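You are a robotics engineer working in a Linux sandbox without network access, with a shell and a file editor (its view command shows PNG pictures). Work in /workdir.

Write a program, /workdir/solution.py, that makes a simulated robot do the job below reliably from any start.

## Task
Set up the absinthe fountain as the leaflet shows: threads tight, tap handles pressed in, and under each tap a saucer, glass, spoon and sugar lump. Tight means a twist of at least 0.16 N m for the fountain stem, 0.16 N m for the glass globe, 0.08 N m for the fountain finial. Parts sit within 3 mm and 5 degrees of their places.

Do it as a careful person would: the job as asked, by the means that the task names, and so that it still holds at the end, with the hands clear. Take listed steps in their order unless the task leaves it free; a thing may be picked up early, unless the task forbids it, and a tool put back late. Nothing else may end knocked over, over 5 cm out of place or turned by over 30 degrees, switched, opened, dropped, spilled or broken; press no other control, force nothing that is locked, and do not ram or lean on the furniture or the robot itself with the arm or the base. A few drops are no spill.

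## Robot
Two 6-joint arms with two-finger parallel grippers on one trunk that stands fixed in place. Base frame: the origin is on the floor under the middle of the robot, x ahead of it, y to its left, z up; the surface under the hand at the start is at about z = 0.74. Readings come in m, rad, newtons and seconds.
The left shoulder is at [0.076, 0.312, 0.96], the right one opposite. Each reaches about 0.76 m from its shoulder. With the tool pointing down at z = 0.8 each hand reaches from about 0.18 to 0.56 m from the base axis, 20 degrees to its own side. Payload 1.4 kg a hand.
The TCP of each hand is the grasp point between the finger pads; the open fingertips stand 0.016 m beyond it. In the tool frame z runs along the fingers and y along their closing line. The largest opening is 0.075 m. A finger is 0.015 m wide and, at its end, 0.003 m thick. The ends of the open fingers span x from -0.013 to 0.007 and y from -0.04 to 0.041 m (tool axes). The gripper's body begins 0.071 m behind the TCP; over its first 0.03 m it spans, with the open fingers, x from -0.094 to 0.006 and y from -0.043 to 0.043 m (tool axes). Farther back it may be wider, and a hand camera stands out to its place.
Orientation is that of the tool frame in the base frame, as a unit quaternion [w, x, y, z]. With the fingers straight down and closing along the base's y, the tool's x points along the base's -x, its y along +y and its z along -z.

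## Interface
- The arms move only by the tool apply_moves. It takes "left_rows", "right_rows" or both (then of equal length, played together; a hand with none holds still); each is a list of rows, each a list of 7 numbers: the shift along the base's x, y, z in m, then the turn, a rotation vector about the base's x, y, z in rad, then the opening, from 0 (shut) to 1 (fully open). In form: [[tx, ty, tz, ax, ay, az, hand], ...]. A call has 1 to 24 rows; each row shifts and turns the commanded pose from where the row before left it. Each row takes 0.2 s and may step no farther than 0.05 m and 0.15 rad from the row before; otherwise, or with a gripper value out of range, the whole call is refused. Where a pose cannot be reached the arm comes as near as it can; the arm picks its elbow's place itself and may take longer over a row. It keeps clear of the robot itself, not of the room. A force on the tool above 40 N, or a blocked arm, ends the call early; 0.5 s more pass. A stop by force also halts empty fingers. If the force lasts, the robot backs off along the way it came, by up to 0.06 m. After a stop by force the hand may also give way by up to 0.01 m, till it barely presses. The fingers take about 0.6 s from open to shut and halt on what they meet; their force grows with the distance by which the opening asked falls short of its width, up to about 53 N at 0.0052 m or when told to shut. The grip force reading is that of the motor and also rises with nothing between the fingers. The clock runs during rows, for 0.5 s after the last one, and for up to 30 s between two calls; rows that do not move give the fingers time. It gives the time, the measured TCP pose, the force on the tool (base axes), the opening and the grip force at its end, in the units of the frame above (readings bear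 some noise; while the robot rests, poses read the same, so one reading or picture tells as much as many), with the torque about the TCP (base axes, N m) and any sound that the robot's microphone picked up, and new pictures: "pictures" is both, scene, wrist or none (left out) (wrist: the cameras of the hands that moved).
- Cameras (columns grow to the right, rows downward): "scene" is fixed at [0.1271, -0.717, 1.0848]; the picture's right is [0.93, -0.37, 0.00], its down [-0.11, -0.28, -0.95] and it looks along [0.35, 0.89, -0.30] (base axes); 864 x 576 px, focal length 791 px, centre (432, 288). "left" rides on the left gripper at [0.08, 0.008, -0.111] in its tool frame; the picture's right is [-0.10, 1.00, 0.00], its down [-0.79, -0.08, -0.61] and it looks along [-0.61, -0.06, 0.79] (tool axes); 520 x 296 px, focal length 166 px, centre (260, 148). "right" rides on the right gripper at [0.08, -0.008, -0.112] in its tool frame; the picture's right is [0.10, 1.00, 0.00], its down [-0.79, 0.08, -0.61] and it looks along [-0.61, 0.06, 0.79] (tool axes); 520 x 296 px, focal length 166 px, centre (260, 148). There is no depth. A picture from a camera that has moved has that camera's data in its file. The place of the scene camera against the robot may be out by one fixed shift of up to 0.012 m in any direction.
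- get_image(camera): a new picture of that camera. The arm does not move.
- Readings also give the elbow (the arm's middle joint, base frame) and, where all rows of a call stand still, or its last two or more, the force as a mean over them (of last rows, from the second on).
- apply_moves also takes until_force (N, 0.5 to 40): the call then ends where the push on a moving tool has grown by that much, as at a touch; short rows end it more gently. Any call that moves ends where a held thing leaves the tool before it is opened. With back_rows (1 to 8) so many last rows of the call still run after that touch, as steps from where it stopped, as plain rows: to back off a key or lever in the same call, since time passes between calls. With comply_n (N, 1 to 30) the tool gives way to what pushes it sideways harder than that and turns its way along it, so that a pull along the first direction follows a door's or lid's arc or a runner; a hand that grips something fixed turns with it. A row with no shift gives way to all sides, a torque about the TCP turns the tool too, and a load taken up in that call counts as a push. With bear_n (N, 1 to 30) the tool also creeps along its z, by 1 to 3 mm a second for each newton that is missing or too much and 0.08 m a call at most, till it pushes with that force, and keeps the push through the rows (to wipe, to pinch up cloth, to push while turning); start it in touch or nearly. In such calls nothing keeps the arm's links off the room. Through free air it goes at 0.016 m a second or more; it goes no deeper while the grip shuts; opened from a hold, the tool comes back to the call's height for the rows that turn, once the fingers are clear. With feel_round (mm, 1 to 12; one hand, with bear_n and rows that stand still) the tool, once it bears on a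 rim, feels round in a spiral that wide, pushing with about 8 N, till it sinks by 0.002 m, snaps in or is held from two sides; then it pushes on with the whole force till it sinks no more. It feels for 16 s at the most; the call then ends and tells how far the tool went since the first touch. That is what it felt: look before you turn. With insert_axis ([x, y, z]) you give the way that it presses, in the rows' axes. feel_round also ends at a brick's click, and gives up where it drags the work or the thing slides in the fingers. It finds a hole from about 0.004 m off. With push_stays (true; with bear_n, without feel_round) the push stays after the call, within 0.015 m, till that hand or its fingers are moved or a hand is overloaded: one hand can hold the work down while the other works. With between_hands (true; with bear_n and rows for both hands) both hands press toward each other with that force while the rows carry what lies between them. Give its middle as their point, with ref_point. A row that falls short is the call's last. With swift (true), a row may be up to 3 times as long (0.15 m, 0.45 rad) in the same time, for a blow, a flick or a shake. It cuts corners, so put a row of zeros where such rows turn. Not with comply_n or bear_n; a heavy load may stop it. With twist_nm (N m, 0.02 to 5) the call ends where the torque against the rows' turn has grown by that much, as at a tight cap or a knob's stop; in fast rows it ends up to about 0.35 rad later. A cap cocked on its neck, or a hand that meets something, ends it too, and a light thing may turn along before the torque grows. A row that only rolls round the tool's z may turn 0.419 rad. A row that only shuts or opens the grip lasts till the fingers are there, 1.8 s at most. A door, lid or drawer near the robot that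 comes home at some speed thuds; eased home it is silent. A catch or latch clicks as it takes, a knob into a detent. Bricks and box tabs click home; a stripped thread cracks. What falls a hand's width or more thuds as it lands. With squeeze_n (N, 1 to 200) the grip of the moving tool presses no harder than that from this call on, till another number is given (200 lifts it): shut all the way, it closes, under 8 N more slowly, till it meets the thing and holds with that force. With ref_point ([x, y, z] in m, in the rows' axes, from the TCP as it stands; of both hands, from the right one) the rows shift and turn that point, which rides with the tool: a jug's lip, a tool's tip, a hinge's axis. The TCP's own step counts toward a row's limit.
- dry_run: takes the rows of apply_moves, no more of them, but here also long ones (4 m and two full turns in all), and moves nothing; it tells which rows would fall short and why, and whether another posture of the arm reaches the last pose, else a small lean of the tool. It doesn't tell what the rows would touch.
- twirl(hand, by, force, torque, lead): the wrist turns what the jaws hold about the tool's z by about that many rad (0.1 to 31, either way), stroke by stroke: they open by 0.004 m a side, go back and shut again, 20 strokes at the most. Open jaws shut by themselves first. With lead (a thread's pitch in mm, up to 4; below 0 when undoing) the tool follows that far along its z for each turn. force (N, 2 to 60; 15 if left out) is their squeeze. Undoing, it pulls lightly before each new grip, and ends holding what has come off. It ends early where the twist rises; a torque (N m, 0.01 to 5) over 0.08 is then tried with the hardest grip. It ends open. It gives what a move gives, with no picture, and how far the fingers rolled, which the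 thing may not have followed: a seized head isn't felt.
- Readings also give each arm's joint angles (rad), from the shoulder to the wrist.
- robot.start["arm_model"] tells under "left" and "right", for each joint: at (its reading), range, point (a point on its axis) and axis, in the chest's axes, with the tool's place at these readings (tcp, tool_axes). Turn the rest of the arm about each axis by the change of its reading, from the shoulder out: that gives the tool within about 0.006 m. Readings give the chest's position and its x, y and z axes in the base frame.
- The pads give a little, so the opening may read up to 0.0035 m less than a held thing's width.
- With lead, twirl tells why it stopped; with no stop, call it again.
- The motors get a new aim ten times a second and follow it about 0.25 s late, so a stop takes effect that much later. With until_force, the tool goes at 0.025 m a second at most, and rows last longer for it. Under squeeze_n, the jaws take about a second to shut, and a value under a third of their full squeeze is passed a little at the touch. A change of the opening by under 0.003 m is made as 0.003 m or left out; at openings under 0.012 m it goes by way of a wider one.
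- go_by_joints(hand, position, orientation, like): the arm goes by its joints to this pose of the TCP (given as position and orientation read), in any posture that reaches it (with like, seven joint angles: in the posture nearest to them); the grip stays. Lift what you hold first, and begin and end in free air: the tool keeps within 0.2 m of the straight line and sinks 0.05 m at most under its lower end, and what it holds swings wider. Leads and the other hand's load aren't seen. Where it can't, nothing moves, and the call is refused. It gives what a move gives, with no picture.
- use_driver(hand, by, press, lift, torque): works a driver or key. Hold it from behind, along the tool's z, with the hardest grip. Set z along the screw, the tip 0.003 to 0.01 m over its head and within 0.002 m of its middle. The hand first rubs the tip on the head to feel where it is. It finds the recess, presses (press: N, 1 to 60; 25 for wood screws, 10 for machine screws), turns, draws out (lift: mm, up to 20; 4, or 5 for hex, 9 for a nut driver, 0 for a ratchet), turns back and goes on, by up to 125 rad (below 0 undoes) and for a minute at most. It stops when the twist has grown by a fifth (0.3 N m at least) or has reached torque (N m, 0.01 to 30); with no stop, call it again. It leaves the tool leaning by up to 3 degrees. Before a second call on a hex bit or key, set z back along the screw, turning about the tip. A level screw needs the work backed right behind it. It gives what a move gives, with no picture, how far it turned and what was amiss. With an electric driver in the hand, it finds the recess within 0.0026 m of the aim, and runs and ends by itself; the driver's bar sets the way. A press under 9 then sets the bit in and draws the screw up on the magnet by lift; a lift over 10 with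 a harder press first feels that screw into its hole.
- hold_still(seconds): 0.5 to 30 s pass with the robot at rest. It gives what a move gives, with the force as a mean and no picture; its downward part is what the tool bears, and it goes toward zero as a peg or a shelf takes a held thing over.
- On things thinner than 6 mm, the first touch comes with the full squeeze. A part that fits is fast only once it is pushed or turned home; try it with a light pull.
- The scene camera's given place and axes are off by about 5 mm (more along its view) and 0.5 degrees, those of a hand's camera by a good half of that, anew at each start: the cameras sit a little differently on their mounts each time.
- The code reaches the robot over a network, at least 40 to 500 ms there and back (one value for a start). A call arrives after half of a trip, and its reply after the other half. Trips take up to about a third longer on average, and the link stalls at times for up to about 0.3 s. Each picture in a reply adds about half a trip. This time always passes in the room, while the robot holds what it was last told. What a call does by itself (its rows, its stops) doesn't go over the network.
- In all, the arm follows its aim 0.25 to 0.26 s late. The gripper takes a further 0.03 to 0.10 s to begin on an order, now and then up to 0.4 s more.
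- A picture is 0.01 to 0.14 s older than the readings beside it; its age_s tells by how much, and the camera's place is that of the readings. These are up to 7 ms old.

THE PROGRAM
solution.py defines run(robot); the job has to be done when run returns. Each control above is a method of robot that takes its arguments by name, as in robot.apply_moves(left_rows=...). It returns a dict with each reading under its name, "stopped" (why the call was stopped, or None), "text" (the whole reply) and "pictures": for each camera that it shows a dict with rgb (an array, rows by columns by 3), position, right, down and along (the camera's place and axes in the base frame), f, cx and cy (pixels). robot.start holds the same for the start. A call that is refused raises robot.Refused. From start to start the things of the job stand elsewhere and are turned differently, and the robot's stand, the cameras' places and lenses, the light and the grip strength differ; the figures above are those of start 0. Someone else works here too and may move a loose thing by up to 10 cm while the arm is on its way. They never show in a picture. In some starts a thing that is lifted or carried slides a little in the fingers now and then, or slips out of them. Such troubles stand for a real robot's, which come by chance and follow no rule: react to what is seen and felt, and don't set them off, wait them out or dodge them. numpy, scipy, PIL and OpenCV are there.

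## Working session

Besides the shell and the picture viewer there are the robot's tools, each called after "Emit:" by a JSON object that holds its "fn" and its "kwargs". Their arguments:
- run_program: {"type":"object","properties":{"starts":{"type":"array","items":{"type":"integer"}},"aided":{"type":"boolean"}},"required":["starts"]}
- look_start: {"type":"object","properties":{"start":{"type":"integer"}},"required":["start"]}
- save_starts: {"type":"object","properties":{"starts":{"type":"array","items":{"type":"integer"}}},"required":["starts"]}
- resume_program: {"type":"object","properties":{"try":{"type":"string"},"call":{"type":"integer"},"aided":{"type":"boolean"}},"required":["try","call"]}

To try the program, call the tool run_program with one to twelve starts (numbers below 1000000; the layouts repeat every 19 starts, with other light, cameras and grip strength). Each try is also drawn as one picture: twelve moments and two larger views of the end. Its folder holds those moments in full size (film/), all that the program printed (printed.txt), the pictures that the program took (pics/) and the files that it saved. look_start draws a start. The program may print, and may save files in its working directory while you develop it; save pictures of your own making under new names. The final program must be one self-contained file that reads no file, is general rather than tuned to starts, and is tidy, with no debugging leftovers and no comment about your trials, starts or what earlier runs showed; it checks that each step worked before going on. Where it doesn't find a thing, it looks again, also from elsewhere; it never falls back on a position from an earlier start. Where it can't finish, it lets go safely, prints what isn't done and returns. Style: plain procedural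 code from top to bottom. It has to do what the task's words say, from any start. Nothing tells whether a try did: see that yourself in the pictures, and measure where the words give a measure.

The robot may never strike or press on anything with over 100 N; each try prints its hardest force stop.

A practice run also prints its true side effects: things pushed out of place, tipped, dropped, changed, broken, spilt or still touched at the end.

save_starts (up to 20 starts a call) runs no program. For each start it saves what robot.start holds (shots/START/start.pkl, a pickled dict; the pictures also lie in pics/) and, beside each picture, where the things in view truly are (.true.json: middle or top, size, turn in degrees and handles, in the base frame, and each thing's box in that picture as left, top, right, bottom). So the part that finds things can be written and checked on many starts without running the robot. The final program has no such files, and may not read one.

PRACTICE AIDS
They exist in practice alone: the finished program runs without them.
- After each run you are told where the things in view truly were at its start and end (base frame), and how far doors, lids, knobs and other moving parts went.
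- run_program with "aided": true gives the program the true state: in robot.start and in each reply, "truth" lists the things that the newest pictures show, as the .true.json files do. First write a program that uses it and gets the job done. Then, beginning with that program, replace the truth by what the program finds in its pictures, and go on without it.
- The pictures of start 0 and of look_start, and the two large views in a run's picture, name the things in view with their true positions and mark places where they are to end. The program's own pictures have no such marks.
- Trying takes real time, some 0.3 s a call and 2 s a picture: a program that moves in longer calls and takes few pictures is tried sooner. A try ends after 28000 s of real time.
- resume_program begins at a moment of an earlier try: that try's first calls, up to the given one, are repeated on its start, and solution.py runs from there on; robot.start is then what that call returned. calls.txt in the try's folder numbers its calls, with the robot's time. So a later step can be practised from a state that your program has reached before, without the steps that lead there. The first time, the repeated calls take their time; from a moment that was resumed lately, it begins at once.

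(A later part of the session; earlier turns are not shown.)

```bash
cd /workdir; cat src/head.py src/arm.py src/seats.py src/grip.py
```

```text
"""Sets up the absinthe fountain with two arms, guided by the hand cameras."""
from itertools import product
from types import SimpleNamespace as Bag

import cv2
import numpy as np
from scipy import linalg, ndimage, sparse
from scipy.spatial import ConvexHull
from scipy.spatial.transform import Rotation

cv2.setNumThreads(1)
rad = np.radians
norm = np.linalg.norm
rng = np.random.default_rng(0)
STIFFNESS = np.array([80.0, 80.0, 80.0, 10.0, 10.0, 10.0])
STICTION = np.array([2.5, 3.5, 3.5, 3.5, 3.0, 2.5]) * 1e-3
LINK_MASSES = [(1, 1.47, (0, 0, 0.132)), (2, 0.98, (0.12, 0, 0.054)), (3, 0.47, (0.06, 0, 0)),
               (4, 0.4, (0, 0, 0)), (5, 0.7, (-0.035, 0, -0.09))]
MAX_GAP = 0.075
MAX_LAG = 0.075
MAX_BRIEF_LAG = 0.183

S = Bag(robot=None, now=None, table=None, aim={}, gap={}, sag={}, held={}, offset={}, flex={}, mount={}, things={}, fields={}, grips={},
        adrift=set(), failures=[])


class Trouble(Exception):
    """A step did not go as planned and has to be tried again."""


class Impasse(Exception):
    """A step cannot be done."""


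MISHAPS = (Trouble, ValueError, LookupError, ArithmeticError)


def jacobian(hand, q, point=None):
    """Turn (first three rows) and shift of a point riding on the tool, for each joint."""
    frames, s = links(hand, q), SIDE[hand]
    point = frames[5][..., :3, 3] if point is None else point
    axes = np.stack([k * f[..., :3, i] for f, i, k in zip(frames, (2, 1, 1, 1, 2, 2), (-s, 1, 1, 1, s, -s))], -2)
    origins = np.stack([frames[k][..., :3, 3] for k in (0, 1, 2, 3, 4, 4)], -2)
    return np.swapaxes(np.concatenate([axes, np.cross(axes, point[..., None, :] - origins)], -1), -1, -2)


def own_torque(hand, q):
    frames, torque = links(hand, q), np.zeros(np.shape(q))
    for k, mass, centre in LINK_MASSES:
        torque[..., :k + 1] -= 9.81 * mass * jacobian(hand, q, carry(frames[k], np.array(centre, float)))[..., 5, :k + 1]
    return torque


def weight_torque(hand, q, form, places):
    return -9.81 * form.mass * jacobian(hand, q, carry(places, form.weight_at))[..., 5, :]


def load_torque(hand, q):
    held = S.held[hand]
    return weight_torque(hand, q, held.shape, fk(hand, q) @ held.in_hand) if held else np.zeros(np.shape(q))


def told_joints(hand, q, torque):
    """The joint command at which the true angles are q, under outside torques."""
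    return q - S.offset[hand] - S.flex[hand] * (own_torque(hand, q - S.offset[hand]) + torque) - torque / STIFFNESS


def read_joints(hand):
    q = np.array(S.now[hand + "_joint angles"])[JOINTS]
    J = jacobian(hand, q)[3:]
    return q + J.T @ np.linalg.solve(J @ J.T + 0.05 * np.eye(3), S.now[hand + "_position"] - fk(hand, q)[:3, 3])


def borne_torque(hand):
    """The torques that bend an arm now: its own weight, and what holds the joints off their command."""
    q = read_joints(hand)
    return own_torque(hand, q) + STIFFNESS * (q - aimed(hand))


def joints(hand):
    return read_joints(hand) + S.offset[hand] + S.flex[hand] * borne_torque(hand)


def tool(hand):
    return fk(hand, joints(hand))


def gap(hand):
    return S.now[hand + "_finger_gap"]


def call(name, **arguments):
    try:
        S.now = getattr(S.robot, name)(**arguments)
    except S.robot.Refused as refusal:
        raise Trouble(f"the robot refused a call ({refusal})")


def motor_aim(hand, q, push=0.0, point=None):
    """The joint command that holds the true joint angles q against the load, and pushes down at a point."""
    return told_joints(hand, q, load_torque(hand, q) + push * jacobian(hand, q, point)[..., 5, :]) + S.sag[hand]


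def most_push(hand, q, push, point, lag=MAX_LAG):
    """As much of a downward push as an arm can give before it is so far off its command that it counts as blocked."""
    pushes, q = push * np.linspace(0, 1, 21), np.atleast_2d(q)
    lags = norm(fk(hand, motor_aim(hand, q, pushes[:, None, None], point))[..., :3, 3] - fk(hand, q)[:, :3, 3], axis=-1).max(1)
    return pushes[(lags < lag) | (lags == lags.min())][-1]


def rows_to(hand, aims, gaps):
    """Rows that lead to joint commands, rounded as the robot rounds them, and the commanded pose after them."""
    T, rows = S.aim[hand], []
    for goal, opening in zip(fk(hand, np.clip(aims, Q_LOW + 0.02, Q_HIGH - 0.02)), np.broadcast_to(gaps, len(aims))):
        shift, turn = np.round([goal[:3, 3] - T[:3, 3], rotvec(goal[:3, :3] @ T[:3, :3].T)], 4)
        rows.append([*shift, *turn, np.clip(opening / MAX_GAP, 0, 1)])
        T = pose(rot(turn) @ T[:3, :3], T[:3, 3] + shift)
    return np.array(rows).tolist(), T


def let_go(thing):
    thing.pose, thing.since = tool(thing.hand) @ thing.in_hand, S.now["clock"]
    S.held[thing.hand] = thing.hand = None


def lose(thing, why):
    thing.lost, thing.absent = True, bool(thing.hand)
    if thing.hand:
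        let_go(thing)
    raise Trouble(f"the {thing.name} {why}")


def send(hand, aims, gaps=None, **options):
    """Plays a list of joint commands, one for each row; tells why it stopped early, if it did."""
    gaps = S.gap[hand] if gaps is None else np.asarray(gaps, float)
    rows, T = rows_to(hand, np.atleast_2d(aims), gaps)
    call("apply_moves", **{hand + "_rows": rows}, pictures="none", **options)
    S.aim[hand], S.gap[hand] = T, float(np.ravel(gaps)[-1])
    stopped, held = S.now["stopped"] or "fell short" * ("short" in S.now["text"]), S.held[hand]
    if stopped:
        q, hanging = read_joints(hand), np.clip(-S.now[hand + "_force"][2] / (9.81 * held.shape.mass), 0, 1) if held else 0
        S.aim[hand], S.sag[hand] = fk(hand, q - hanging * load_torque(hand, q) / STIFFNESS), np.zeros(6)
        S.adrift.add(hand)
    if held and ("left the tool" in stopped or gap(hand) < min(0.4 * held.grip.width, 0.004)):
        lose(held, "slipped out of the fingers")
    return stopped


def find_aim(hand):
    """A stop resets an arm's command; in free air that command can be told from where the arm hangs."""
    if hand in S.adrift:
        q = read_joints(hand)
        S.aim[hand] = fk(hand, q - load_torque(hand, q) / STIFFNESS)
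        S.adrift.remove(hand)


def held_back(hand, point):
    """How far a point on the tool is kept from where the command and the load would put it."""
    q = read_joints(hand)
    return jacobian(hand, q, carry(fk(hand, q), point))[3:] @ (aimed(hand) + load_torque(hand, q) / STIFFNESS - q)


def aimed(hand):
    return ik(hand, S.aim[hand])[0]


def follow(hand, path, speed=1.0, push=0.0, point=None):
    """Moves through true joint angles, easing in and out; speed 1 is about 0.17 m a second."""
    path = np.concatenate([aimed(hand)[None], motor_aim(hand, np.atleast_2d(path), push and most_push(hand, path, push, point), point)])
    fine = np.concatenate([np.linspace(a, b, 12, endpoint=False) for a, b in zip(path, path[1:])] + [path[-1:]])
    T = fk(hand, fine)
    turn = np.linalg.norm(rotvec(T[1:, :3, :3] @ np.swapaxes(T[:-1, :3, :3], 1, 2)), axis=1)
    cost = np.maximum(np.linalg.norm(np.diff(T[:, :3, 3], axis=0), axis=1) / 0.034, turn / 0.135)
    far = np.r_[0, np.cumsum(np.maximum(cost, np.abs(np.diff(fine, axis=0)).max(1) / 0.16) + 1e-9)] / speed
    legs = int(np.ceil(far[-1] / 21))
    for leg in range(legs):
        count = int(np.ceil(far[-1] / legs)) + 2
        pace = np.minimum(1, np.minimum(np.arange(1, count + 1), np.arange(count, 0, -1)) / 2.5)
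        at = (leg + np.cumsum(pace) / pace.sum()) * far[-1] / legs
        aims = np.stack([np.interp(at, far, fine[:, j]) for j in range(6)], 1)
        step = np.diff(np.r_[aimed(hand)[None], aims], axis=0)
        stopped = send(hand, aims + STICTION * np.tanh(np.cumsum(step[::-1], 0)[::-1] / 0.004) * (speed < 0.6))
        if stopped:
            return stopped
    return None


def nudge(hand, goal, point, step):
    """Adds a step to the joint command, and with it what a point that rides on the tool still lacks of its place at the goal."""
    q = joints(hand)
    here = carry(fk(hand, q), point)
    J = jacobian(hand, q, here)[3:]
    lack = carry(fk(hand, goal), point) - here - J @ step
    step = step + np.r_[np.linalg.solve(J[:, :3].T @ J[:, :3] + 0.002 * np.eye(3), 0.9 * J[:, :3].T @ lack), 0, 0, 0]
    send(hand, [aimed(hand) + step * min(1, 0.04 / (np.abs(step).max() + 1e-9))] * 2)


def settle(hand, goal, point=np.zeros(3), tolerance=0.0008, tries=7):
    """Brings a point that rides on the tool precisely to where it is at the goal's true joint angles; gives up if something is in the way."""
    for turn in range(tries):
        q = joints(hand)
        miss, step = carry(fk(hand, goal), point) - carry(fk(hand, q), point), np.r_[0, 0, 0, (goal - q)[1:4].sum(), (goal - q)[4:]]
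        step *= np.abs(step) > 0.012
        if norm(miss) < tolerance * (1 + turn / 10) and np.abs(step).max() < 0.025:
            break
        if held_back(hand, point) @ unit(miss) > 0.011:
            log("  settle blocked", miss * 1000, held_back(hand, point) * 1000, felt(hand))  # dev
            follow(hand, q, 0.25)
            return False
        nudge(hand, goal, point, step)
    S.sag[hand] = S.sag[hand] + aimed(hand) - motor_aim(hand, goal)
    return True
def fitting(mouth, stop=0, slack=((0, 0),), thread=0.0, start=0.0, bear=1.0, push=0.0, feels=True, turn=0.06):
    """How a part meets its seat, in mm over it: where it first engages and how far it goes down freely.

    Slack lists tilts (rad) and further heights at which it may be let go. Thread is the twist (N m) that it needs, start the turn (rad)
    after which it stands by itself, and bear the push (N) that keeps the work still while it is turned. Push is the force (N) that presses
    it home, a part that feels has to find a hole or a pin, and turn is how askew (rad) it may sit.
    """
    return Bag(mouth=mouth / 1000, stop=stop / 1000, slack=[(tilt, lift / 1000) for tilt, lift in slack], thread=thread, start=start,
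               bear=bear, push=push, feels=feels, turn=turn)


FITTINGS = {
    "stem": fitting(13, 5, thread=0.16, start=1.0),
    "bar": fitting(30, turn=0.04),
    "washer": fitting(11.6, slack=((0, 1), (0, 3), (0, 5))),
    "globe": fitting(8.6, 4, thread=0.16, start=1.0),
    "handle": fitting(13.7, 4, push=23),
    "guard": fitting(119.5, slack=((0, 5), (0, 8), (0, 11))),
    "finial": fitting(8.6, 4.5, thread=0.08, bear=19),
    "crowned lid": fitting(7.6),
    "saucer": fitting(5, slack=((0, 0), (0, 2)), feels=False),
    "glass": fitting(14, feels=False),
    "spoon": fitting(0, feels=False),
    "sugar": fitting(0, slack=((0, 0), (0.2, 1), (-0.2, 1)), feels=False),
}


def family(thing):
    """A thing and all that it is mounted on."""
    return [thing] + family(thing.parent) if thing else []


def seat_site(thing, parent, seat):
    how = FITTINGS[thing.kind]
    skip = tuple(t.name for t in family(parent) + [t for t in S.things.values() if t.parent is parent and t.kind in ("washer", "guard")])
    return site(thing.shape, shifted(parent.pose @ seat, how.stop * up()), how.mouth - how.stop + 0.012, skip, how.start, how.slack, how.push)
def across(low, high, width, cost=0.0):
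    """A hold across a round part's axis, between two heights."""
    return (0, 0, low), (0, 0, high), EY, width, cost


HOLDS = {
    "stem": [across(34, 46, 18.2, 0.3), across(80, 100, 30.4), across(105, 150, 22, 0.5), across(155, 183, 17), across(204, 206, 28.8)],
    "bar": [((0, 0, 10), (0, 0, 12), (np.sin(a), np.cos(a), 0), 35.6, 0.0) for a in rad([-35, -20, 0, 20, 35])]
           + [((28, 0, 9.2), (45, 0, 9.2), (0, np.cos(a), np.sin(a)), 9.8, 1.5) for a in rad([-30, 0, 30])],
    "washer": [across(1.5, 1.5, 31.8)],
    "globe": [across(1, 4, 50), across(133, 138, 65.6)],
    "handle": [((0, y, 20), (0, y, 28), EX, 21.6, 0.0) for y in (-2, 2)] + [((0, 0, 26), (0, 0, 29), EY, 5.4, 0.0), across(3, 7, 9, 2.0)],
    "guard": [across(106, 110, 13.4), across(106, 110, 13.4), across(60, 90, 5.8, 0.3)],
    "lid": [across(33, 34, 4.4)],
    "crowned lid": [across(44, 47, 21.6)],
    "finial": [across(16, 19, 21.6)],
    "saucer": [((0, 46, 14.5), (0, 48, 15.9), (0, -0.575, 0.818), 3.0, 0.0)],
    "glass": [across(84, 105, 62), across(84, 105, 62), across(116, 121, 67, 2.0)],
    "spoon": [((-62, 0, 1), (-50, 0, 1), EY, 10.2, 0.0), ((-22, 0, 1), (-14, 0, 1), EY, 42, 0.5)],
    "sugar": [((0, 0, 9), (0, 0, 12), EY, 15.6, 0.0)],
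}
SPARES = {"saucer": (3.3, 4), "guard": (4, 6), "lid": (4, 6), "sugar": (4, 6)}
PAD = np.array([(x, 0, z) for z in (16, 13, 10, 7, 4, 0, -4, -9, -15, -22, -29) for x in np.linspace(6, -9 - 0.7 * (16 - z), 7)]) / 1000
CORNER_BALLS = [0, 4, 47, 53, 54, 58, 101, 107, -1]


def grips_of(thing, count=3600):
    """Many ways to hold a kind of thing: tool poses in its frame, with widths, openings and costs."""
    kind = thing.kind
    if kind not in S.grips:
        choice = rng.integers(len(HOLDS[kind]), size=count)
        low, high, closing, width, cost = (np.array(column, float)[choice] for column in zip(*HOLDS[kind]))
        contact, closing = (low + rng.uniform(size=(count, 1)) * (high - low)) / 1000, unit(closing) * rng.choice([-1, 1], (count, 1))
        R = tool_frame(np.cross(closing, rng.normal(size=(count, 3))), closing)
        depth = rng.choice([0.0145, 0.013, 0.012, 0.01, 0.008, 0.005, 0.001, -0.003], count)
        aside = np.where(rng.uniform(size=count) < 0.35, rng.uniform(0.0, 0.003, count), 0.25 * depth - 0.005)
        frames = pose(R, contact - R[..., 0] * aside[:, None] - R[..., 2] * depth[:, None])
        width, spare = width / 1000, rng.choice(SPARES.get(kind, (3.5, 5, 7, 7, 11)), count) / 1000

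        def room(points):
            return pieces_distance(thing.shape.pieces, carry(frames, points).reshape(-1, 3)).reshape(count, -1)

        bite = room(np.concatenate([PAD + np.outer(side * width / 2, EY)[:, None] for side in (-1, 1)], 1)).min(1)
        width, opening = width - 2 * bite, np.minimum(width - 2 * bite + 2 * spare, MAX_GAP)
        free = (room(hand_balls("left", opening)) - HAND_RADII).min(1)
        kept = (np.abs(bite) < (0.003 if kind in ("stem", "glass") else 0.0012)) & (free > (0.001 if kind in SPARES else 0.003))
        cost = cost + 4 * ramp(depth, 0.007, 0.016) ** 3 + 0.3 * ramp(depth, 0.002, -0.004) + 0.8 * ramp(free, 0.009, 0.003) + (0.5 + 300 * aside) * (aside > 0)
        S.grips[kind] = Bag(frames=frames[kept], contact=contact[kept], width=width[kept], opening=opening[kept], cost=cost[kept])
    return S.grips[kind]


def grip_number(grips, k):
    return Bag(frame=grips.frames[k], contact=grips.contact[k], width=grips.width[k], opening=grips.opening[k])


def like_places(form, place, count=24):
    """The places at which a thing looks the same as at this one."""
    count = form.folds or count
    return place @ pose(axis_turn(2, np.arange(count) * 2 * np.pi / count))


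def site(form, place, entry=None, skip=(), turn=0.0, slack=((0, 0),), push=0.0, count=24):
    """Where a thing is or is to go.

    It comes straight down from the height of the entry, may touch the things in skip and has then to be turned clockwise or pushed.
    Slack lists the tilts and heights at which it may be let go.
    """
    choices = [(shifted(like, lift * up()) @ turn_about(form.centre, tilt * EX), lift, 6 * abs(tilt) + 100 * lift)
               for (tilt, lift), like in product(slack, like_places(form, place, count))]
    places, lifts, costs = map(np.array, zip(*choices))
    checks = [pose(p=np.outer((entry or 0.02) - lifts, up()))]
    checks += [np.broadcast_to(turn_about(place[:3, 3], -turn * up()), places.shape)] * (turn > 0)
    return Bag(origin=place[:3, 3], places=places, costs=costs, checks=checks, entry=entry, skip=skip, turn=turn, push=push)


def strain(form, places, contact, closing):
    """The cost of the turning load that a thing's weight puts on a grip."""
    moment = 9.81 * form.mass * np.cross(form.weight_at - contact, places[..., 2, :3])
    return 5 * np.abs((moment * closing).sum(-1)) + 2 * norm(moment, axis=-1)


def posture_cost(q, reach):
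    return 1.5 * ramp(reach, 0.25, 0) ** 2 + 0.15 * (q[..., 4] - np.pi / 2) ** 2 + 0.08 * q[..., 5] ** 2


def over_table(hand, T, openings):
    return (carry(inv(S.table) @ T, hand_balls(hand, openings)[:, CORNER_BALLS])[..., 2] - HAND_RADII[CORNER_BALLS]).min(1)


def hold_table(hand, thing, where, grips, allowed=None, most=1200):
    """The cost of holding a thing at each of a site's places with each of the grips."""
    allowed = np.arange(len(grips.cost)) if allowed is None else allowed
    costs = np.full((len(where.places), len(grips.cost)), np.inf)
    T = where.places[:, None] @ grips.frames[allowed]
    q, reach = solve(hand, T)
    p, g = np.nonzero(reach > 0)
    T, q, reach, g = T[p, g], q[p, g], reach[p, g], allowed[g]
    for check in where.checks:
        reach = np.minimum(reach, solve(hand, check[p] @ T)[1])
    cost = where.costs[p] + grips.cost[g] / 2 + strain(thing.shape, where.places[p], grips.contact[g], grips.frames[g, :3, 1])
    for failed in S.failures:
        cost = cost + 2 * ramp(norm((T - failed)[:, :3] * (1, 1, 1, 5), axis=(1, 2)), 0.7, 0.2)
    if where.push:
        torque = where.push * jacobian(hand, q, where.origin)[:, 5]
        reach, cost = np.minimum(reach, within_limits(told_joints(hand, q, torque))), cost + 0.6 * norm(torque[:, 3:], axis=1)
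    kept = np.nonzero((over_table(hand, T, grips.opening[g]) > 0) & (reach > 0))[0]
    kept = kept[np.argsort((cost + posture_cost(q, reach))[kept] + rng.exponential(1.0, len(kept)))[:3 * most]]
    for some in np.split(kept, range(most // 2, len(kept), most // 2)):
        if len(some) and np.isfinite(costs).sum() < most / 4:
            spare = np.minimum(reach[some], laden_room(hand, q[some], thing.shape, where.places[p[some]]))
            room = clearance(hand, q[some], grips.opening[g[some]], (thing.name,), load=None, partner=False)
            if thing.shape.size < 0.06:
                room = np.minimum(room, clearance(hand, q[some], grips.width[g[some]], (thing.name,), load=None, partner=False))
            total = cost[some] + posture_cost(q[some], spare) + 2 * ramp(room, 0.008, 0) ** 3
            costs[p[some], g[some]] = np.where((room > 0) & (spare > 0), total, np.inf)
    return costs


def hold_costs(hand, thing, where, allowed=None, most=1200):
    """For each grip of a thing, the least cost of holding it so at a site, and at which of the site's places."""
    costs = hold_table(hand, thing, where, grips_of(thing), allowed, most)
    return costs.min(0), where.places[costs.argmin(0)]


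def passage(hand, thing, place, grip, where):
    """How the empty hand gets to a thing at a place, and how the thing gets away from there; or None."""
    T, kept = place @ grip.frame, (thing.pose, thing.in_hand, S.held[hand])
    thing.pose, S.held[hand] = place, None
    empty = way_out(hand, T, grip.opening)
    thing.in_hand, S.held[hand] = inv(grip.frame), thing
    loaded = None
    if empty and where.entry is None:
        loaded = way_out(hand, T, grip.width, True, where.skip)
    elif empty:
        rise = where.entry - (place[:3, 3] - where.origin) @ up()
        shifts = np.outer(np.linspace(0, rise, int(rise / 0.008) + 2)[1:], up())
        turned = [turn_about(place[:3, 3], -share * where.turn * up()) @ shifted(T, shifts[0]) for share in (0.3, 0.6, 1)]
        q, reach = solve(hand, np.concatenate([shifted(T, shifts), turned]))
        room = min(clearance(hand, q, grip.width, load=None, partner=False).min(),
                   clearance(hand, q, grip.width, where.skip, partner=False).min())
        loaded = Bag(shifts=shifts, cost=posture_cost(q, reach).max() / 2 + 2 * ramp(room, 0.005, 0) ** 2) if reach.min() > 0 and room > 0.0005 else None
    thing.pose, thing.in_hand, S.held[hand] = kept
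    return Bag(place=place, in_hand=inv(grip.frame), origin=where.origin, empty=empty.shifts, loaded=loaded.shifts, cost=empty.cost + loaded.cost) if loaded else None


def best_move(hand, thing, here, source, there, target, tries=14):
    """The best grip that works at two sites, given the hold costs of both."""
    grips, total, best = grips_of(thing), source[0] + target[0], None
    for _ in range(tries):
        k = total.argmin()
        if total[k] >= (best.cost - 1.2 if best else np.inf):
            break
        grip = grip_number(grips, k)
        start = passage(hand, thing, source[1][k], grip, here)
        end = start and passage(hand, thing, target[1][k], grip, there)
        if end and (not best or total[k] + start.cost + end.cost < best.cost):
            best = Bag(hand=hand, grip=grip, start=start, end=end, site=there, cost=total[k] + start.cost + end.cost)
        total = total + 0.5 * (norm(source[1][:, :3] @ grips.frames - source[1][k, :3] @ grip.frame, axis=(1, 2)) < 0.25)
        total[k] = np.inf
    return best


def free_spots(thing, count=5000):
    """Places on the table, or in a recess of the plinth, where a thing could be put down."""
    form, plinth = thing.shape, S.things["plinth"]
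    rests = np.array([pose(p=-carry(rest, form.links[:, 0])[:, 2].min() * EZ) @ rest for rest in form.rests[:2 if thing.hand or thing.pose[2, 2] < 0.9 else form.usual]])
    x, y = (rng.uniform(-1, 1, (count, 2)) * TABLE_HALF).T
    places = on_table(x, y, rng.uniform(-np.pi, np.pi, count), rests[rng.integers(len(rests), size=count)])
    points = carry(places, form.skin[::len(form.skin) // 50 + 1])
    local = carry(inv(S.table), points)
    inside = ((np.abs(local[..., :2]) < TABLE_HALF - 0.025).all(-1) | (local[..., 2] > 0.012)).all(1) & (local[..., 0].max(1) < TABLE_HALF[0] - 0.04)
    places = places[inside][room_for(points[inside], 0.0, (thing.name, "room")) > 0.015]
    recesses = [plinth.pose @ at(x, 0, 15) for x in (-118, 118) if thing.kind in ("globe", "stem", "glass", "guard", "crowned lid")]
    return np.array([r for r in recesses if room_for(carry(r, form.skin), 0.0, (thing.name, "room", "plinth")) > 0.015] + list(places[:1000]))


def spot_site(thing, spot):
    return site(thing.shape, spot, 0.03, ("room", "plinth"), slack=[(0, 0), (0, 0.003), (0, 0.007)][:3 if thing.hand else 1])


def likely_grips(costs, count=60):
    return np.argsort(costs + rng.exponential(0.5, len(costs)))[:min(count, np.isfinite(costs).sum())]


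def promise(thing, spots, holds, draws=50):
    """A quick guess at the cost of holding a thing at each of many spots with a grip that also works at another site."""
    grips, result = grips_of(thing), np.full(len(spots), np.inf)
    spins = like_places(thing.shape, np.eye(4))
    for hand, (costs, _) in holds.items():
        if np.isfinite(costs).any():
            g = rng.choice(likely_grips(costs), (len(spots), draws))
            T = spots[:, None] @ spins[rng.integers(len(spins), size=g.shape)] @ grips.frames[g]
            q, reach = solve(hand, T)
            s, d = np.nonzero(reach > 0.05)
            cost = costs[g[s, d]] + posture_cost(q[s, d], reach[s, d]) + grips.cost[g[s, d]] / 2
            np.minimum.at(result, s, np.where(over_table(hand, T[s, d], grips.opening[g[s, d]]) > 0, cost, np.inf))
    return result


def link(thing, there, holds):
    """The hand that holds a thing best both at a site and at the one of the hold costs, with that cost and its hold costs there."""
    held = {hand: hold_costs(hand, thing, there, likely_grips(costs), 40) for hand, (costs, _) in holds.items()}
    hand = min(held, key=lambda hand: (held[hand][0] + holds[hand][0]).min())
    return Bag(hand=hand, held=held[hand], cost=(held[hand][0] + holds[hand][0]).min())


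def plan_move(thing, goal, depth=1):
    """The next move that brings a thing to its goal: straight there, or to a free spot from which it gets on better."""
    engaged = norm(thing.pose[:3, 3] - goal.origin) < 0.015
    here = site(thing.shape, thing.pose, goal.entry if engaged else None, goal.skip if engaged else (), count=36)
    targets = {hand: hold_costs(hand, thing, goal) for hand in HANDS}
    moves = [best_move(hand, thing, here, hold_costs(hand, thing, here, np.nonzero(np.isfinite(target[0]))[0]), goal, target)
             for hand, target in targets.items()]
    best = min(filter(None, moves), key=lambda move: move.cost, default=None)
    limit = best.cost if best else np.inf
    if limit < 7:
        return best
    sources, spots = {hand: hold_costs(hand, thing, here) for hand in HANDS}, free_spots(thing)
    for hand, source in sources.items():
        move = best_move(hand, thing, here, source, goal, hold_costs(hand, thing, goal, np.nonzero(np.isfinite(source[0]))[0]), 8)
        if move and move.cost < limit:
            best, limit = move, move.cost
    ahead, stops = promise(thing, spots, targets), []
    guesses = promise(thing, spots, sources) + ahead
    for k in np.argsort(guesses + rng.exponential(0.7, len(spots)))[:min(np.isfinite(guesses).sum(), 60)]:
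        there = spot_site(thing, spots[k])
        first = link(thing, there, sources)
        last = link(thing, there, targets) if first.cost < np.inf else first
        stops += [(first.cost + last.cost, there, first, last)] * bool(last.cost < np.inf)
        if len(stops) == 16:
            break
    for cost, there, first, last in sorted(stops, key=lambda stop: stop[0]):
        move = max(first.cost, last.cost) + 2.5 < limit and best_move(first.hand, thing, here, sources[first.hand], there, first.held, 6)
        onward = move and best_move(last.hand, thing, there, last.held, goal, targets[last.hand], 6)
        total = np.hypot(move.cost, onward.cost) + 2 if onward else np.inf
        if total < limit:
            best, limit = move, total
    if best is None and depth and any(np.isfinite(costs).any() for costs, _ in sources.values()):
        for k in np.argsort(ahead + 2 * (spots[:, 2, 2] < 0.9) + 4 * norm(spots[:, :3, 3] - thing.pose[:3, 3], axis=1) + rng.exponential(0.5, len(spots)))[:4]:
            best = best or plan_move(thing, spot_site(thing, spots[k]), 0)
    return best


def landing(thing, where):
    """How a held thing gets to a site with the grip as it is, or None."""
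    grip = thing.grip
    grip.frame = inv(thing.in_hand)
    single = Bag(frames=grip.frame[None], contact=grip.contact[None], width=np.array([grip.width]), opening=np.array([grip.opening]), cost=np.zeros(1))
    costs, best = hold_table(thing.hand, thing, where, single)[:, 0], None
    for k in np.argsort(costs)[:8]:
        way = costs[k] < (best.cost - 0.3 if best else np.inf) and passage(thing.hand, thing, where.places[k], grip, where)
        if way and (not best or way.cost + costs[k] < best.cost):
            best, way.cost = way, way.cost + costs[k]
    return best


def turning_grip(thing, push):
    """The hand, the grip and the start of the best long clockwise stroke round a standing thing."""
    grips, step, best = grips_of(thing), rad(10), None
    some = np.nonzero((grips.width > 0.02) & (grips.opening > grips.width + 0.007))[0]
    some = some[np.argsort(grips.cost[some] + rng.exponential(0.5, len(some)))[:90]]
    places = thing.pose @ pose(axis_turn(2, -step * np.arange(36)))
    for hand in HANDS:
        q, reach = solve(hand, places[:, None] @ grips.frames[some])
        torque = push * jacobian(hand, q, thing.pose[:3, 3])[..., 5, :]
        good = (np.minimum(reach, 0.05 + within_limits(told_joints(hand, q, torque))) > 0.08) & (np.abs(q - np.roll(q, 1, 0)).max(-1) < 0.45)
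        if good.any():
            openings = np.broadcast_to(grips.opening[some], good.shape)[good]
            good[good] = clearance(hand, q[good], openings, (thing.name,), partner=False) > 0.003
        runs = np.cumprod([np.roll(good, -k, 0) for k in range(18)], 0)
        effort = (runs * [np.roll(posture_cost(q, reach) + 0.6 * norm(torque[..., 3:], axis=-1), -k, 0) for k in range(18)]).max(0)
        costs = 60 / (runs.sum(0) + 0.1) + grips.cost[some] + effort
        for start, k in zip(*np.unravel_index(np.argsort(costs, None)[:12], costs.shape)):
            grip, count = grip_number(grips, some[k]), runs[:, start, k].sum()
            way = count > 3 and costs[start, k] < (best.cost if best else np.inf) and way_out(hand, places[start] @ grip.frame, grip.opening)
            if way and (not best or costs[start, k] + way.cost < best.cost):
                best = Bag(hand=hand, grip=grip, place=places[start], empty=way.shifts, angles=step * np.arange(count), cost=costs[start, k] + way.cost)
    if best is None:
        raise Trouble(f"no hand can turn the {thing.name}")
    return best
```

```bash
cd /workdir; cat t/h.py t/x25.py t/x24.py; cat src/sight.py
```

```text
import pickle,time,traceback
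np.set_printoptions(precision=1,suppress=True,linewidth=220)
START=int(os.getcwd().split('start')[-1].split('_')[0]) if 'start' in os.getcwd() else 0
LOGF=open('log.txt','a');CALLS=[];COUNT=[0];KEPT=[]
def log(*a): print('%5.0f'%S.now['clock'],*a,file=LOGF,flush=True)
class Counted:
    def __init__(s,r): s.r=r;s.start=r.start;s.Refused=r.Refused
    def __getattr__(s,n):
        def f(**k):
            out=getattr(s.r,n)(**k);COUNT[0]+=1;remember(out)
            CALLS.append((COUNT[0],n,k,{a:b for a,b in out.items() if a not in('pictures','arm_model','text')},{h:S.aim[h].copy() for h in HANDS}))
            extra=[l for l in out['text'].split('\n') if l and not l.startswith(('left_','right_','clock','chest','left joints allow','right joints allow','stops so far','head pan'))]
            if extra and n!='get_image': log('   #%d'%COUNT[0],n,' | '.join(extra)[:260])
            return out
        return f
def load_state(point):
    d=pickle.load(open(point,'rb'));things=d.pop('things');held=d.pop('held');COUNT[0]=d.pop('count');d.pop('last');S.__dict__.update(d);S.things={}
    for n,t in things.items(): add_thing(n,SURROUNDINGS if n=='room' else SHAPES[t['kind']],t['pose']).__dict__.update(t)
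    for t in S.things.values(): t.parent=S.things.get(t.parent)
    S.held={h:S.things.get(n) for h,n in held.items()}
def restore(robot,point=None):
    begin(Counted(robot))
    if point:
        load_state(point);return
    d=pickle.load(open(f'/workdir/runs/{"006" if START<12 else "008"}_start{START}/survey.pkl','rb'))
    S.offset,S.flex,S.mount=d['offset'],d['flex'],d['mount'];S.things={}
    S.table,P=pickle.load(open(f'/workdir/t/found{START}.pkl','rb'))
    for n,p in P.items(): add_thing(n,SHAPES[n.rstrip(' 12')],p)
    add_thing('room',SURROUNDINGS,S.table)
    pl=S.things['plinth']
    if pl.pose[1,0]>0: pl.pose=pl.pose@at(turn=(0,0,180))
def things_state():
    return {n:{k:(v.name if k=='parent' and v else v) for k,v in t.__dict__.items() if k!='shape'} for n,t in S.things.items() if n=='room' or t.kind in SHAPES}
def checkpoint(name):
    d={k:v for k,v in S.__dict__.items() if k not in('robot','now','views','fields','grips','things','held','pairs')}
    d['things']=things_state();d['held']={h:t and t.name for h,t in S.held.items()};d['count']=COUNT[0];d['last']=S.now if 'pictures' not in S.now else {k:v for k,v in S.now.items() if k!='pictures'}
    name+='_%d'%COUNT[0]*os.path.exists(f'cp_{name}.pkl');pickle.dump(d,open(f'cp_{name}.pkl','wb'));log('checkpoint',name,'call',COUNT[0],'cpu %.0f'%time.process_time())
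SHOTS=[]
def shot(v,items,X,r,label='',skip=()):
    z=unit(X-v.pose[:3,3]);x=unit(np.cross(z,EZ));T=pose(np.stack([x,np.cross(z,x),z],1),X);xs=np.linspace(-r,r,320);ys=xs[30:290];eye=v.pose[:3,3]
    u=np.float32(project(v,carry(T,np.stack([*np.meshgrid(xs,ys),np.zeros((len(ys),len(xs)))],-1)))[0]);im=cv2.remap(v.rgb,u[...,0],u[...,1],cv2.INTER_CUBIC)
    for form,place in items:
        e=edges_in(v,form,place,screens_before(v,carry(place,form.centre),form.size,skip),most=150);d=e.points-eye;L=carry(inv(T),eye+d*(((X-eye)@z)/(d@z))[:,None])
        for a,b,_ in L: cv2.circle(im,(int((a-xs[0])/(xs[1]-xs[0])*16),int((b-ys[0])/(xs[1]-xs[0])*16)),11,(0,255,0),-1,cv2.LINE_AA,4)
    os.makedirs('ov',exist_ok=True);cv2.putText(im,'%d %s'%(len(SHOTS),label),(3,14),0,.45,(255,255,0),1);cv2.imwrite('ov/%03d.jpg'%len(SHOTS),im[...,::-1]);SHOTS.append(label)
def note(what,thing,r,views):
    k=len(SHOTS);os.makedirs('fits',exist_ok=True)
    for v,f in list(zip(views,r.frames))[-2 if what in('align','inspect') else -1:]: shot(v,[(r.form,f@r.place)],carry(f@r.place,r.form.centre),r.form.size*1.15+.006,what+' '+thing.name,r.skip)
    for v in views:
        if not hasattr(v,'saved'): v.saved=len(KEPT);KEPT.append(1);pickle.dump({a:(cv2.imencode('.png',b)[1] if a in('rgb','mask') else b) for a,b in v.__dict__.items()},open('fits/v%03d.pkl'%v.saved,'wb'))
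    pickle.dump(dict(what=what,name=thing.name,start=r.start,place=r.place,prior=r.prior,hand=r.hand,views=[v.saved for v in views],things=things_state(),table=S.table),open('fits/f%03d.pkl'%k,'wb'))
    log('  [%d]'%k,what,thing.name,dpose(r.start,r.place),'sup',(r.each*100).astype(int),r.counts.astype(int))
def dpose(A,B):
    return ('d%s r%s'%((B[:3,3]-A[:3,3])*1000,np.degrees(rotvec(B[:3,:3]@A[:3,:3].T)))).replace('  ',' ').replace('[ ','[')
def felt(hand):
    return 'F%s M%s gap %.1f grip %.0f'%(np.array(S.now.get(hand+'_mean force',S.now[hand+'_force'])),S.now[hand+'_moment'],gap(hand)*1000,S.now[hand+'_grip_force'])
def told(m):
    p=lambda w:np.degrees(np.arcsin(-(w.place@m.grip.frame)[2,2]))
    return '%s c%.1f at %s w%.0f/%.0f p%.0f/%.0f to %s'%(m.hand,m.cost,m.grip.contact*1000,m.grip.width*1000,m.grip.opening*1000,p(m.start),p(m.end),m.end.place[:3,3]*1000)
whole=run;WATCH=[]
def watch():
    r=S.robot.get_image(camera='scene');p=dict(r['pictures']['scene']);p['rgb']=cv2.imencode('.jpg',np.asarray(p['rgb'],np.uint8),[cv2.IMWRITE_JPEG_QUALITY,95])[1];os.makedirs('watch',exist_ok=True)
    pickle.dump(dict(picture=p,truth=r.get('truth'),clock=S.now['clock'],q={h:joints(h) for h in HANDS},gaps={h:gap(h) for h in HANDS},table=S.table,things={n:{k:v for k,v in t.items() if k not in('planned','grip')} for n,t in things_state().items()}),open('watch/%03d.pkl'%len(WATCH),'wb'));WATCH.append(1)
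def run(robot):
    try: main(robot)
    except Exception: log(traceback.format_exc());print(traceback.format_exc()[-150:])
    log('end cpu %.0f'%time.process_time());pickle.dump(CALLS,open('calls.pkl','wb'))
def truth_now():
    S.now=r=S.robot.apply_moves(left_rows=[[0,0,0,0,0,0,min(1,S.gap['left']/MAX_GAP)]],right_rows=[[0,0,0,0,0,0,min(1,S.gap['right']/MAX_GAP)]],pictures='both');return r.get('truth',[])
def tr(*names):
    r=S.robot.apply_moves(left_rows=[[0,0,0,0,0,0,S.gap['left']/MAX_GAP]],pictures='scene');S.now=r
    return ' '.join('%s %s %s/%s'%(t['name'].split()[-1],np.rint(np.array(t['centre'])*1000).astype(int),t.get('yaw'),t.get('tilt')) for t in r.get('truth',[]) if t['name'].split()[-1] in names)
_relocate=relocate;LOST=[0,8]
def relocate(thing):
    LOST[0]+=1
    if time.process_time()>700 or LOST[0]>LOST[1]: raise RuntimeError('cpu')
    _relocate(thing)
TRUE={}
def remember(out):
    for t in out.get('truth') or []:
        k=t['name'].split()[-1];L=TRUE.setdefault(k,[]);c=np.array(t['centre'])
        L[:]=[u for u in L if k in('saucer','glass','spoon','lump','handle') and norm(np.array(u['centre'])-c)>.011]+[t]
def true_of(thing):
    L=TRUE.get({'sugar':'lump','crowned lid':'lid'}.get(thing.kind,thing.kind),[])
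    if not L or 'plinth' not in TRUE: return None,None
    shift=np.array(TRUE['plinth'][0]['centre'])-middle(S.things['plinth']);t=min(L,key=lambda t:norm(np.array(t['centre'])-shift-middle(thing)));c=np.array(t['centre'][:2])
    if thing.kind=='spoon': y=rad(t['yaw']);u=np.array([np.cos(y),np.sin(y)]);c=c+.0319*u*np.sign(u[0])
    return c,t
_check_seat=check_seat
def check_seat(thing,*a):
    parent=thing.parent
    try: return _check_seat(thing,*a)
    finally:
        c,t=true_of(thing);p,_=true_of(parent)
        if c is not None and p is not None:
            o,pl=true_of(S.things['plinth']);y=rad(pl['yaw']);ax=np.array([np.cos(y),np.sin(y)]);ax*=-np.sign(ax[1]);n=thing.name[-1]
            nom=o+ax*({'handle':.086}.get(thing.kind,.118))*{'1':1,'2':-1}.get(n,0)
            log('  TRUE',thing.name,'par',(c-(nom if thing.kind in('saucer','handle') else p))*1000,'nom',(c-nom)*1000,'z %.0f yaw %.0f tilt %s'%((t['centre'][2]-pl['centre'][2])*1000,(t.get('yaw',0)-pl['yaw']+45)%90-45,t.get('tilt')))
_survey=survey
def survey():
    V=_survey();log('survey done cpu %.0f'%time.process_time())
    pickle.dump([{a:(cv2.imencode('.png',b)[1] if a in('rgb','mask') else b) for a,b in v.__dict__.items()} for v in V],open('views.pkl','wb'));return V
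_stock=take_stock
def take_stock(V): _stock(V);checkpoint('stock')
_print=print
def print(*a,**k):
    if 'file' not in k: log(*a)
    _print(*a,**k)
def main(robot):
    whole(Counted(robot));checkpoint('end')
def ghost_tower():
    ghosts={n:add_thing('ghost '+n,S.things[n].shape,np.eye(4)) for n,p,seat in STEPS[:2]+STEPS[3:6]}
    for n,p,seat in STEPS[:2]+STEPS[3:6]: ghosts[n].pose=(ghosts[p].pose if p in ghosts else S.things[p].pose)@seat;ghosts[n].since=1e9
def main(robot):
    restore(robot);ghost_tower();data=[]
    for n,p,seat in STEPS[9:]:
        try: install(n,p,seat)
        except (Trouble,Impasse) as e: log('FAILED',n,e);break
        t=S.things[n];first=len(SHOTS)
        if t.kind in('saucer','glass'):
            V=glance(carry(t.pose,np.array([0,0,.015])),5 if t.kind=='glass' else 2,skip=[x.name for x in family(t)]);kept=t.pose;inspect(t,V);t.pose=kept
        T=truth_now();data.append((n,first,len(SHOTS),T));pickle.dump(data,open('truth.pkl','wb'))
        log(' '.join('%s %s %s/%s'%(x['name'].split()[-1],np.rint(np.array(x['centre'])*1000).astype(int),x.get('yaw'),x.get('tilt')) for x in T if x['name'].split()[-1] in('plinth',t.kind.replace('sugar','lump'))))
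THIRDS = np.full(3, 1 / 3, np.float32)
SWELLING = (1.2, 0.45)


def ramp(x, low, high):
    return np.clip((x - low) / (high - low), 0, 1)


def lookup(image, pixels):
    pixels = np.float32(pixels)
    return cv2.remap(image, pixels[..., 0], pixels[..., 1], cv2.INTER_LINEAR, borderMode=cv2.BORDER_REPLICATE)


def tints(view, rgb):
    """Warmth and yellow-green of colours, whatever their brightness and the camera's cast."""
    red, green, blue = (rgb[..., k] * view.balance[k] for k in range(3))
    total = red + green + blue + 30
    return (red - blue) / total, (green - (red + blue) / 2) / total, total / 3 - 10


def likeness(view, rgb, material):
    """How well colours suit a material, from 0 to 1."""
    warm, green, light = tints(view, rgb)
    if material == GOLD:
        return np.maximum(ramp(warm, 0.08, 0.2) * ramp(green, -0.002, 0.025), ramp(light, 190, 220) * ramp(green, 0.008, 0.025))
    if material == WOOD:
        return ramp(warm, 0.07, 0.14) * ramp(green, 0.025, 0.005) * ramp(green, -0.1, -0.06)
    if material == RED:
        return ramp(green, -0.06, -0.12) * ramp(warm, 0.08, 0.18)
    if material == BLUE:
        return ramp(warm, -0.08, -0.18)
    if material == BLACK:
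        return ramp(light, 0.8 * view.level, 0.5 * view.level)
    return ramp(light, 1.2 * view.level, 1.8 * view.level) * ramp(np.abs(warm), 0.14, 0.08)


def prepare(view):
    """Measures a picture's colour cast, the brightness of its greys and its grain."""
    rgb = np.float32(view.rgb[::3, ::3]).reshape(-1, 3)
    light = rgb.mean(1)
    grey = rgb[(np.ptp(rgb, axis=1) < 0.35 * light) & (light > 25) & (light < 235)]
    ratio = np.median(grey / grey.mean(1, keepdims=True), 0) if len(grey) > 100 else np.ones(3)
    view.mask, view.balance = hand_mask(view), np.float32(1 / ratio)
    view.level = float(np.clip(np.percentile(light, 45), 45, 110))
    view.grain = float(np.median(np.abs(np.diff(np.float32(view.rgb[::4, :, 1]), 2, axis=1)))) / 1.65 + 0.5


def place_in(view, thing):
    return thing.pose if thing.hand is None else view.tools[thing.hand] @ thing.in_hand


def behind_hand(view, points):
    return lookup(view.mask, project(view, np.atleast_2d(points))[0][None])[0] > 0


def screens_before(view, centre, size, skip=()):
    """The pieces of the hands and the known things that may hide something round a point."""
    way = view.pose[:3, 3] - centre
    items = [(t.shape, place_in(view, t), 0.0006) for t in S.things.values() if t.name not in skip and t.since <= view.time and not t.absent]
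    items += [(form, view.tools[hand] @ place, -0.0008) for hand in HANDS for form, place in hand_parts(view.gaps[hand])]
    screens = [screen for item in items for screen in opaque(*item)]
    frames, boxes = np.array([frame for _, frame, _ in screens]), np.array([piece.box for piece, _, _ in screens])
    share = np.linspace(0, 0.95, 20)[:, None]
    line = carry(inv(frames), centre + share * way)
    away = norm(np.maximum(np.maximum(boxes[:, :1] - line, line - boxes[:, 1:]), 0), axis=-1)
    return [screen for screen, near in zip(screens, (away < (1 - share.T) * size + norm(way) / 40).any(1)) if near]


def behind_arm(view, points):
    balls, rays = view.arm[:, :3] - view.pose[:3, 3], points - view.pose[:3, 3]
    along, length = balls @ rays.T, rays ** 2 @ np.ones(3)
    nearest = np.clip(along / length, 0, 1)
    return (nearest * (nearest * length - 2 * along) < (view.arm[:, 3] ** 2 - balls ** 2 @ np.ones(3))[:, None]).any(0)


def in_picture(view, pixels, depth, border=3):
    return (depth > 0.02) & (np.abs(pixels[..., 0] - view.centre[0]) < view.centre[0] - border) & (
        np.abs(pixels[..., 1] - view.centre[1]) < view.centre[1] - border)


def edges_in(view, form, place, screens=(), most=200):
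    """The edges of a shape that a picture should show."""
    points, normals, materials, outline = contour(form, place, view.pose[:3, 3])
    pixels, depth = project(view, points)
    kept = np.nonzero(in_picture(view, pixels, depth))[0]
    spacing = 1.6
    kept = kept[thinned(pixels[kept], spacing)]
    if len(kept) > 1.5 * most:
        kept = kept[thinned(pixels[kept], spacing * len(kept) / most / 1.2)]
    kept = kept[~blocked(opaque(form, place) + list(screens), points[kept], view.pose[:3, 3]) & ~behind_arm(view, points[kept])]
    across = unit((normals[kept] @ view.pose[:3, :3])[:, :2])
    return Bag(points=points[kept], normals=normals[kept], pixels=pixels[kept], depth=depth[kept], across=across,
               materials=materials[kept], outline=outline[kept])


def edge_profiles(view, edges, reach):
    """How strongly the picture shows each edge at offsets across it, in half pixels from -reach to reach."""
    offsets = np.arange(-2 * reach - 3, 2 * reach + 4) / 2
    line = edges.pixels[:, None] + offsets[:, None] * edges.across[:, None]
    along = edges.across[:, None, ::-1] * (0.9, -0.9)
    image = view.rgb
    left, middle, right = (np.float32(lookup(image, line + k * along)) for k in (-1, 0, 1))
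    colours = (left + middle + right) / 3
    step = colours[:, 4:-2] - colours[:, 2:-4]
    change = np.sqrt(np.maximum(3 * step ** 2 @ THIRDS - 2 * (step @ THIRDS) ** 2, 0))
    sideways = np.sqrt((right - left)[:, 3:-3] ** 2 @ THIRDS) / 1.8
    floor = view.grain + 0.045 * (colours[:, 3:-3] @ THIRDS + 20)
    strength = change ** 2 / (change ** 2 + floor ** 2 + 2 * sideways ** 2)
    cue = np.full(strength.shape, 0.3)
    for material in (GOLD, WOOD, RED, BLUE, WHITE):
        rows = (edges.materials == material) & edges.outline
        if rows.any():
            like = likeness(view, colours[rows], material)
            cue[rows] = np.clip(like[:, :-6] - like[:, 6:], 0.3 if material == WHITE else -0.4, 1)
    return strength * (0.45 + 0.55 * cue), change


def glass_profiles(edges, rows, strength, scale):
    """Glass shows as a band of many edges that stops at its outline; tells how clearly it stops at each offset, along a stretch of outline."""
    spread, inward, outward = np.hypot(0.002 * scale * np.array([0.7, 0.3, 1.8]), (0.8, 0, 2))
    smooth = ndimage.gaussian_filter1d(strength[rows], spread, mode="nearest")
    inner, outer = (ndimage.shift(smooth, (0, shift), order=1, mode="nearest") for shift in (inward, -outward))
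    points, across = edges.points[rows], edges.across[rows]
    near = np.exp(-0.5 * (norm(points - points[:, None], axis=2) / 0.015) ** 2) * np.maximum(across @ across.T, 0) ** 4
    return 3.6 * np.maximum(near @ (inner - 1.2 * outer) / (near.sum(1, keepdims=True) + 1), 0)


def peaks_of(strength, change):
    """Keeps the strengths only where the change is at its steepest, and tells the offsets of those places."""
    before, here, after = change[:, :-2], change[:, 1:-1], change[:, 2:]
    shift = np.clip((after - before) / np.maximum(2 * (2 * here - before - after), 1e-6), -0.5, 0.5)
    offsets = (np.arange(here.shape[1]) - (here.shape[1] - 1) / 2 + shift) / 2
    return strength[:, 1:-1] * ((here >= before) & (here > after)) * np.sqrt(np.sqrt(here / (here.max(1, keepdims=True) + 1e-6))), offsets


def edge_slopes(view, edges, place):
    """Pixels that each edge moves across itself for a turn about, and a shift along, the shape's own axes."""
    R = view.pose[:3, :3]
    pull = np.c_[edges.across, -((edges.pixels - view.centre) / view.f * edges.across).sum(1)] @ R.T * (view.f / edges.depth)[:, None]
    return np.c_[np.cross(edges.points - place[:3, 3], pull) @ place[:3, :3], pull @ place[:3, :3]]


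def guess(form, place, spread, skip=(), hand=None):
    """A shape's supposed place, in the base frame or a hand's tool frame; spread is its covariance in the shape's own axes."""
    return Bag(form=form, start=place, place=place, prior=np.linalg.inv(spread), skip=skip, hand=hand)


def edge_misses(view, form, place, screens, width, flaws=np.zeros(4)):
    """How far each edge lies from the likeliest edge of the picture near it, with its weight, and how well the picture bears it out.

    The picture's flaws, in pixels, are a shift and a swelling of glass and of other outlines.
    """
    edges = edges_in(view, form, place, screens)
    if len(edges.points) < 8:
        return None
    scale = view.f / np.median(edges.depth)
    sigma = np.hypot(width * scale, 0.7)
    glassy = edges.materials == GLASS
    slopes = np.c_[edge_slopes(view, edges, place), edges.across, glassy, edges.outline & ~glassy]
    edges.pixels = edges.pixels + flaws[:2] + (slopes[:, -2:] @ flaws[2:])[:, None] * edges.across
    strength, change = edge_profiles(view, edges, int(min(2.2 * sigma + 2, 24) + 0.004 * scale * glassy.any()))
    if glassy.any():
        strength[glassy] = change[glassy] = glass_profiles(edges, glassy, strength, scale)
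    strength, offsets = peaks_of(strength, change)
    weights = strength * np.exp(-0.5 * (offsets / sigma) ** 2)
    best = np.arange(len(weights)), weights.argmax(1)
    trust = np.where(glassy, 0.6 / max(3, glassy.sum() / 25), 1 / max(3, (~glassy).sum() / 25))
    weight = trust * weights[best] ** 2 / (weights.sum(1) + 0.05) / (0.3 + 0.15 * sigma + 0.0002 * scale) ** 2
    support = np.average((strength * np.exp(-0.5 * (offsets / np.hypot(0.8, 0.0005 * scale)) ** 2)).max(1), weights=1 - 0.7 * glassy)
    return Bag(slopes=slopes, miss=offsets[best], weight=weight, support=support, scale=scale)


def fit(guesses, views, ranges=(0.004, 0.002, 0.001, 0.0005, 0.0003), shake=0.0006):
    """Fits the places of shapes to the edges in pictures, together with each picture's flaws; shake is how far (m) a picture may be shifted."""
    size, holders = 6 * len(guesses), [item.hand for item in guesses]
    flaws = np.zeros((len(views), 2 + 2 * len(guesses)))
    for item in guesses:
        item.frames = [np.eye(4) if item.hand is None else view.tools[item.hand] for view in views]
        item.screens = [screens_before(view, carry(frame @ item.start, item.form.centre), item.form.size + 0.01, item.skip)
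                        for view, frame in zip(views, item.frames)]
    for width in ranges:
        H, g, answers = linalg.block_diag(*[item.prior for item in guesses]), [], []
        for item in guesses:
            moved = inv(item.start) @ item.place
            g = np.r_[g, -item.prior @ np.r_[rotvec(moved[:3, :3]), moved[:3, 3]]]
            item.each, item.counts = np.zeros((2, len(views)))
        for v, view in enumerate(views):
            rows, shaky = np.zeros((0, size + flaws.shape[1] + 1)), 0.15
            for k, item in enumerate(guesses):
                own = np.r_[0, 1, 2 * k + 2, 2 * k + 3]
                seen = edge_misses(view, item.form, item.frames[v] @ item.place, item.screens[v], width, flaws[v, own])
                if seen:
                    new = np.zeros((len(seen.miss), rows.shape[1]))
                    new[:, np.r_[6 * k:6 * k + 6, size + own, -1]] = np.c_[seen.slopes, seen.miss] * np.sqrt(seen.weight)[:, None]
                    rows, item.each[v], item.counts[v] = np.r_[rows, new], seen.support, len(seen.miss)
                    shaky = shaky if view.hand in holders else np.hypot(0.3, shake * seen.scale)
            A, prior = rows.T @ rows, np.r_[shaky, shaky, np.tile(SWELLING, len(guesses))] ** -2
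            answers.append(np.linalg.solve(A[size:-1, size:-1] + np.diag(prior), np.c_[A[size:-1, :size], A[size:-1, -1] - prior * flaws[v]]))
            H, g = H + A[:size, :size] - A[:size, size:-1] @ answers[-1][:, :-1], g + A[:size, -1] - A[:size, size:-1] @ answers[-1][:, -1]
        steps = np.linalg.solve(H, g)
        flaws += np.reshape([answer @ np.r_[-steps, 1] for answer in answers], flaws.shape)
        for item, step in zip(guesses, steps.reshape(-1, 6)):
            item.place = item.place @ pose(rot(step[:3]), step[3:])
    for k, item in enumerate(guesses):
        weights = np.sqrt(np.minimum(item.counts, 100))
        item.spread, item.support = np.linalg.inv(H)[6 * k:6 * k + 6, 6 * k:6 * k + 6], float(item.each @ weights / (weights.sum() + 1e-9))
        item.times, item.flaws = np.array([view.time for view in views]), flaws
    return guesses[0]


def doubt(place, shift, lift, tilt, turn, up=EZ):
    """A covariance in a shape's own axes, from spreads (m, rad) across and about the upright."""
    axis = place[:3, :3].T @ up
    along = np.outer(axis, axis)
    result = np.zeros((6, 6))
    result[:3, :3] = turn ** 2 * along + tilt ** 2 * (np.eye(3) - along)
    result[3:, 3:] = lift ** 2 * along + shift ** 2 * (np.eye(3) - along)
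    return result
```

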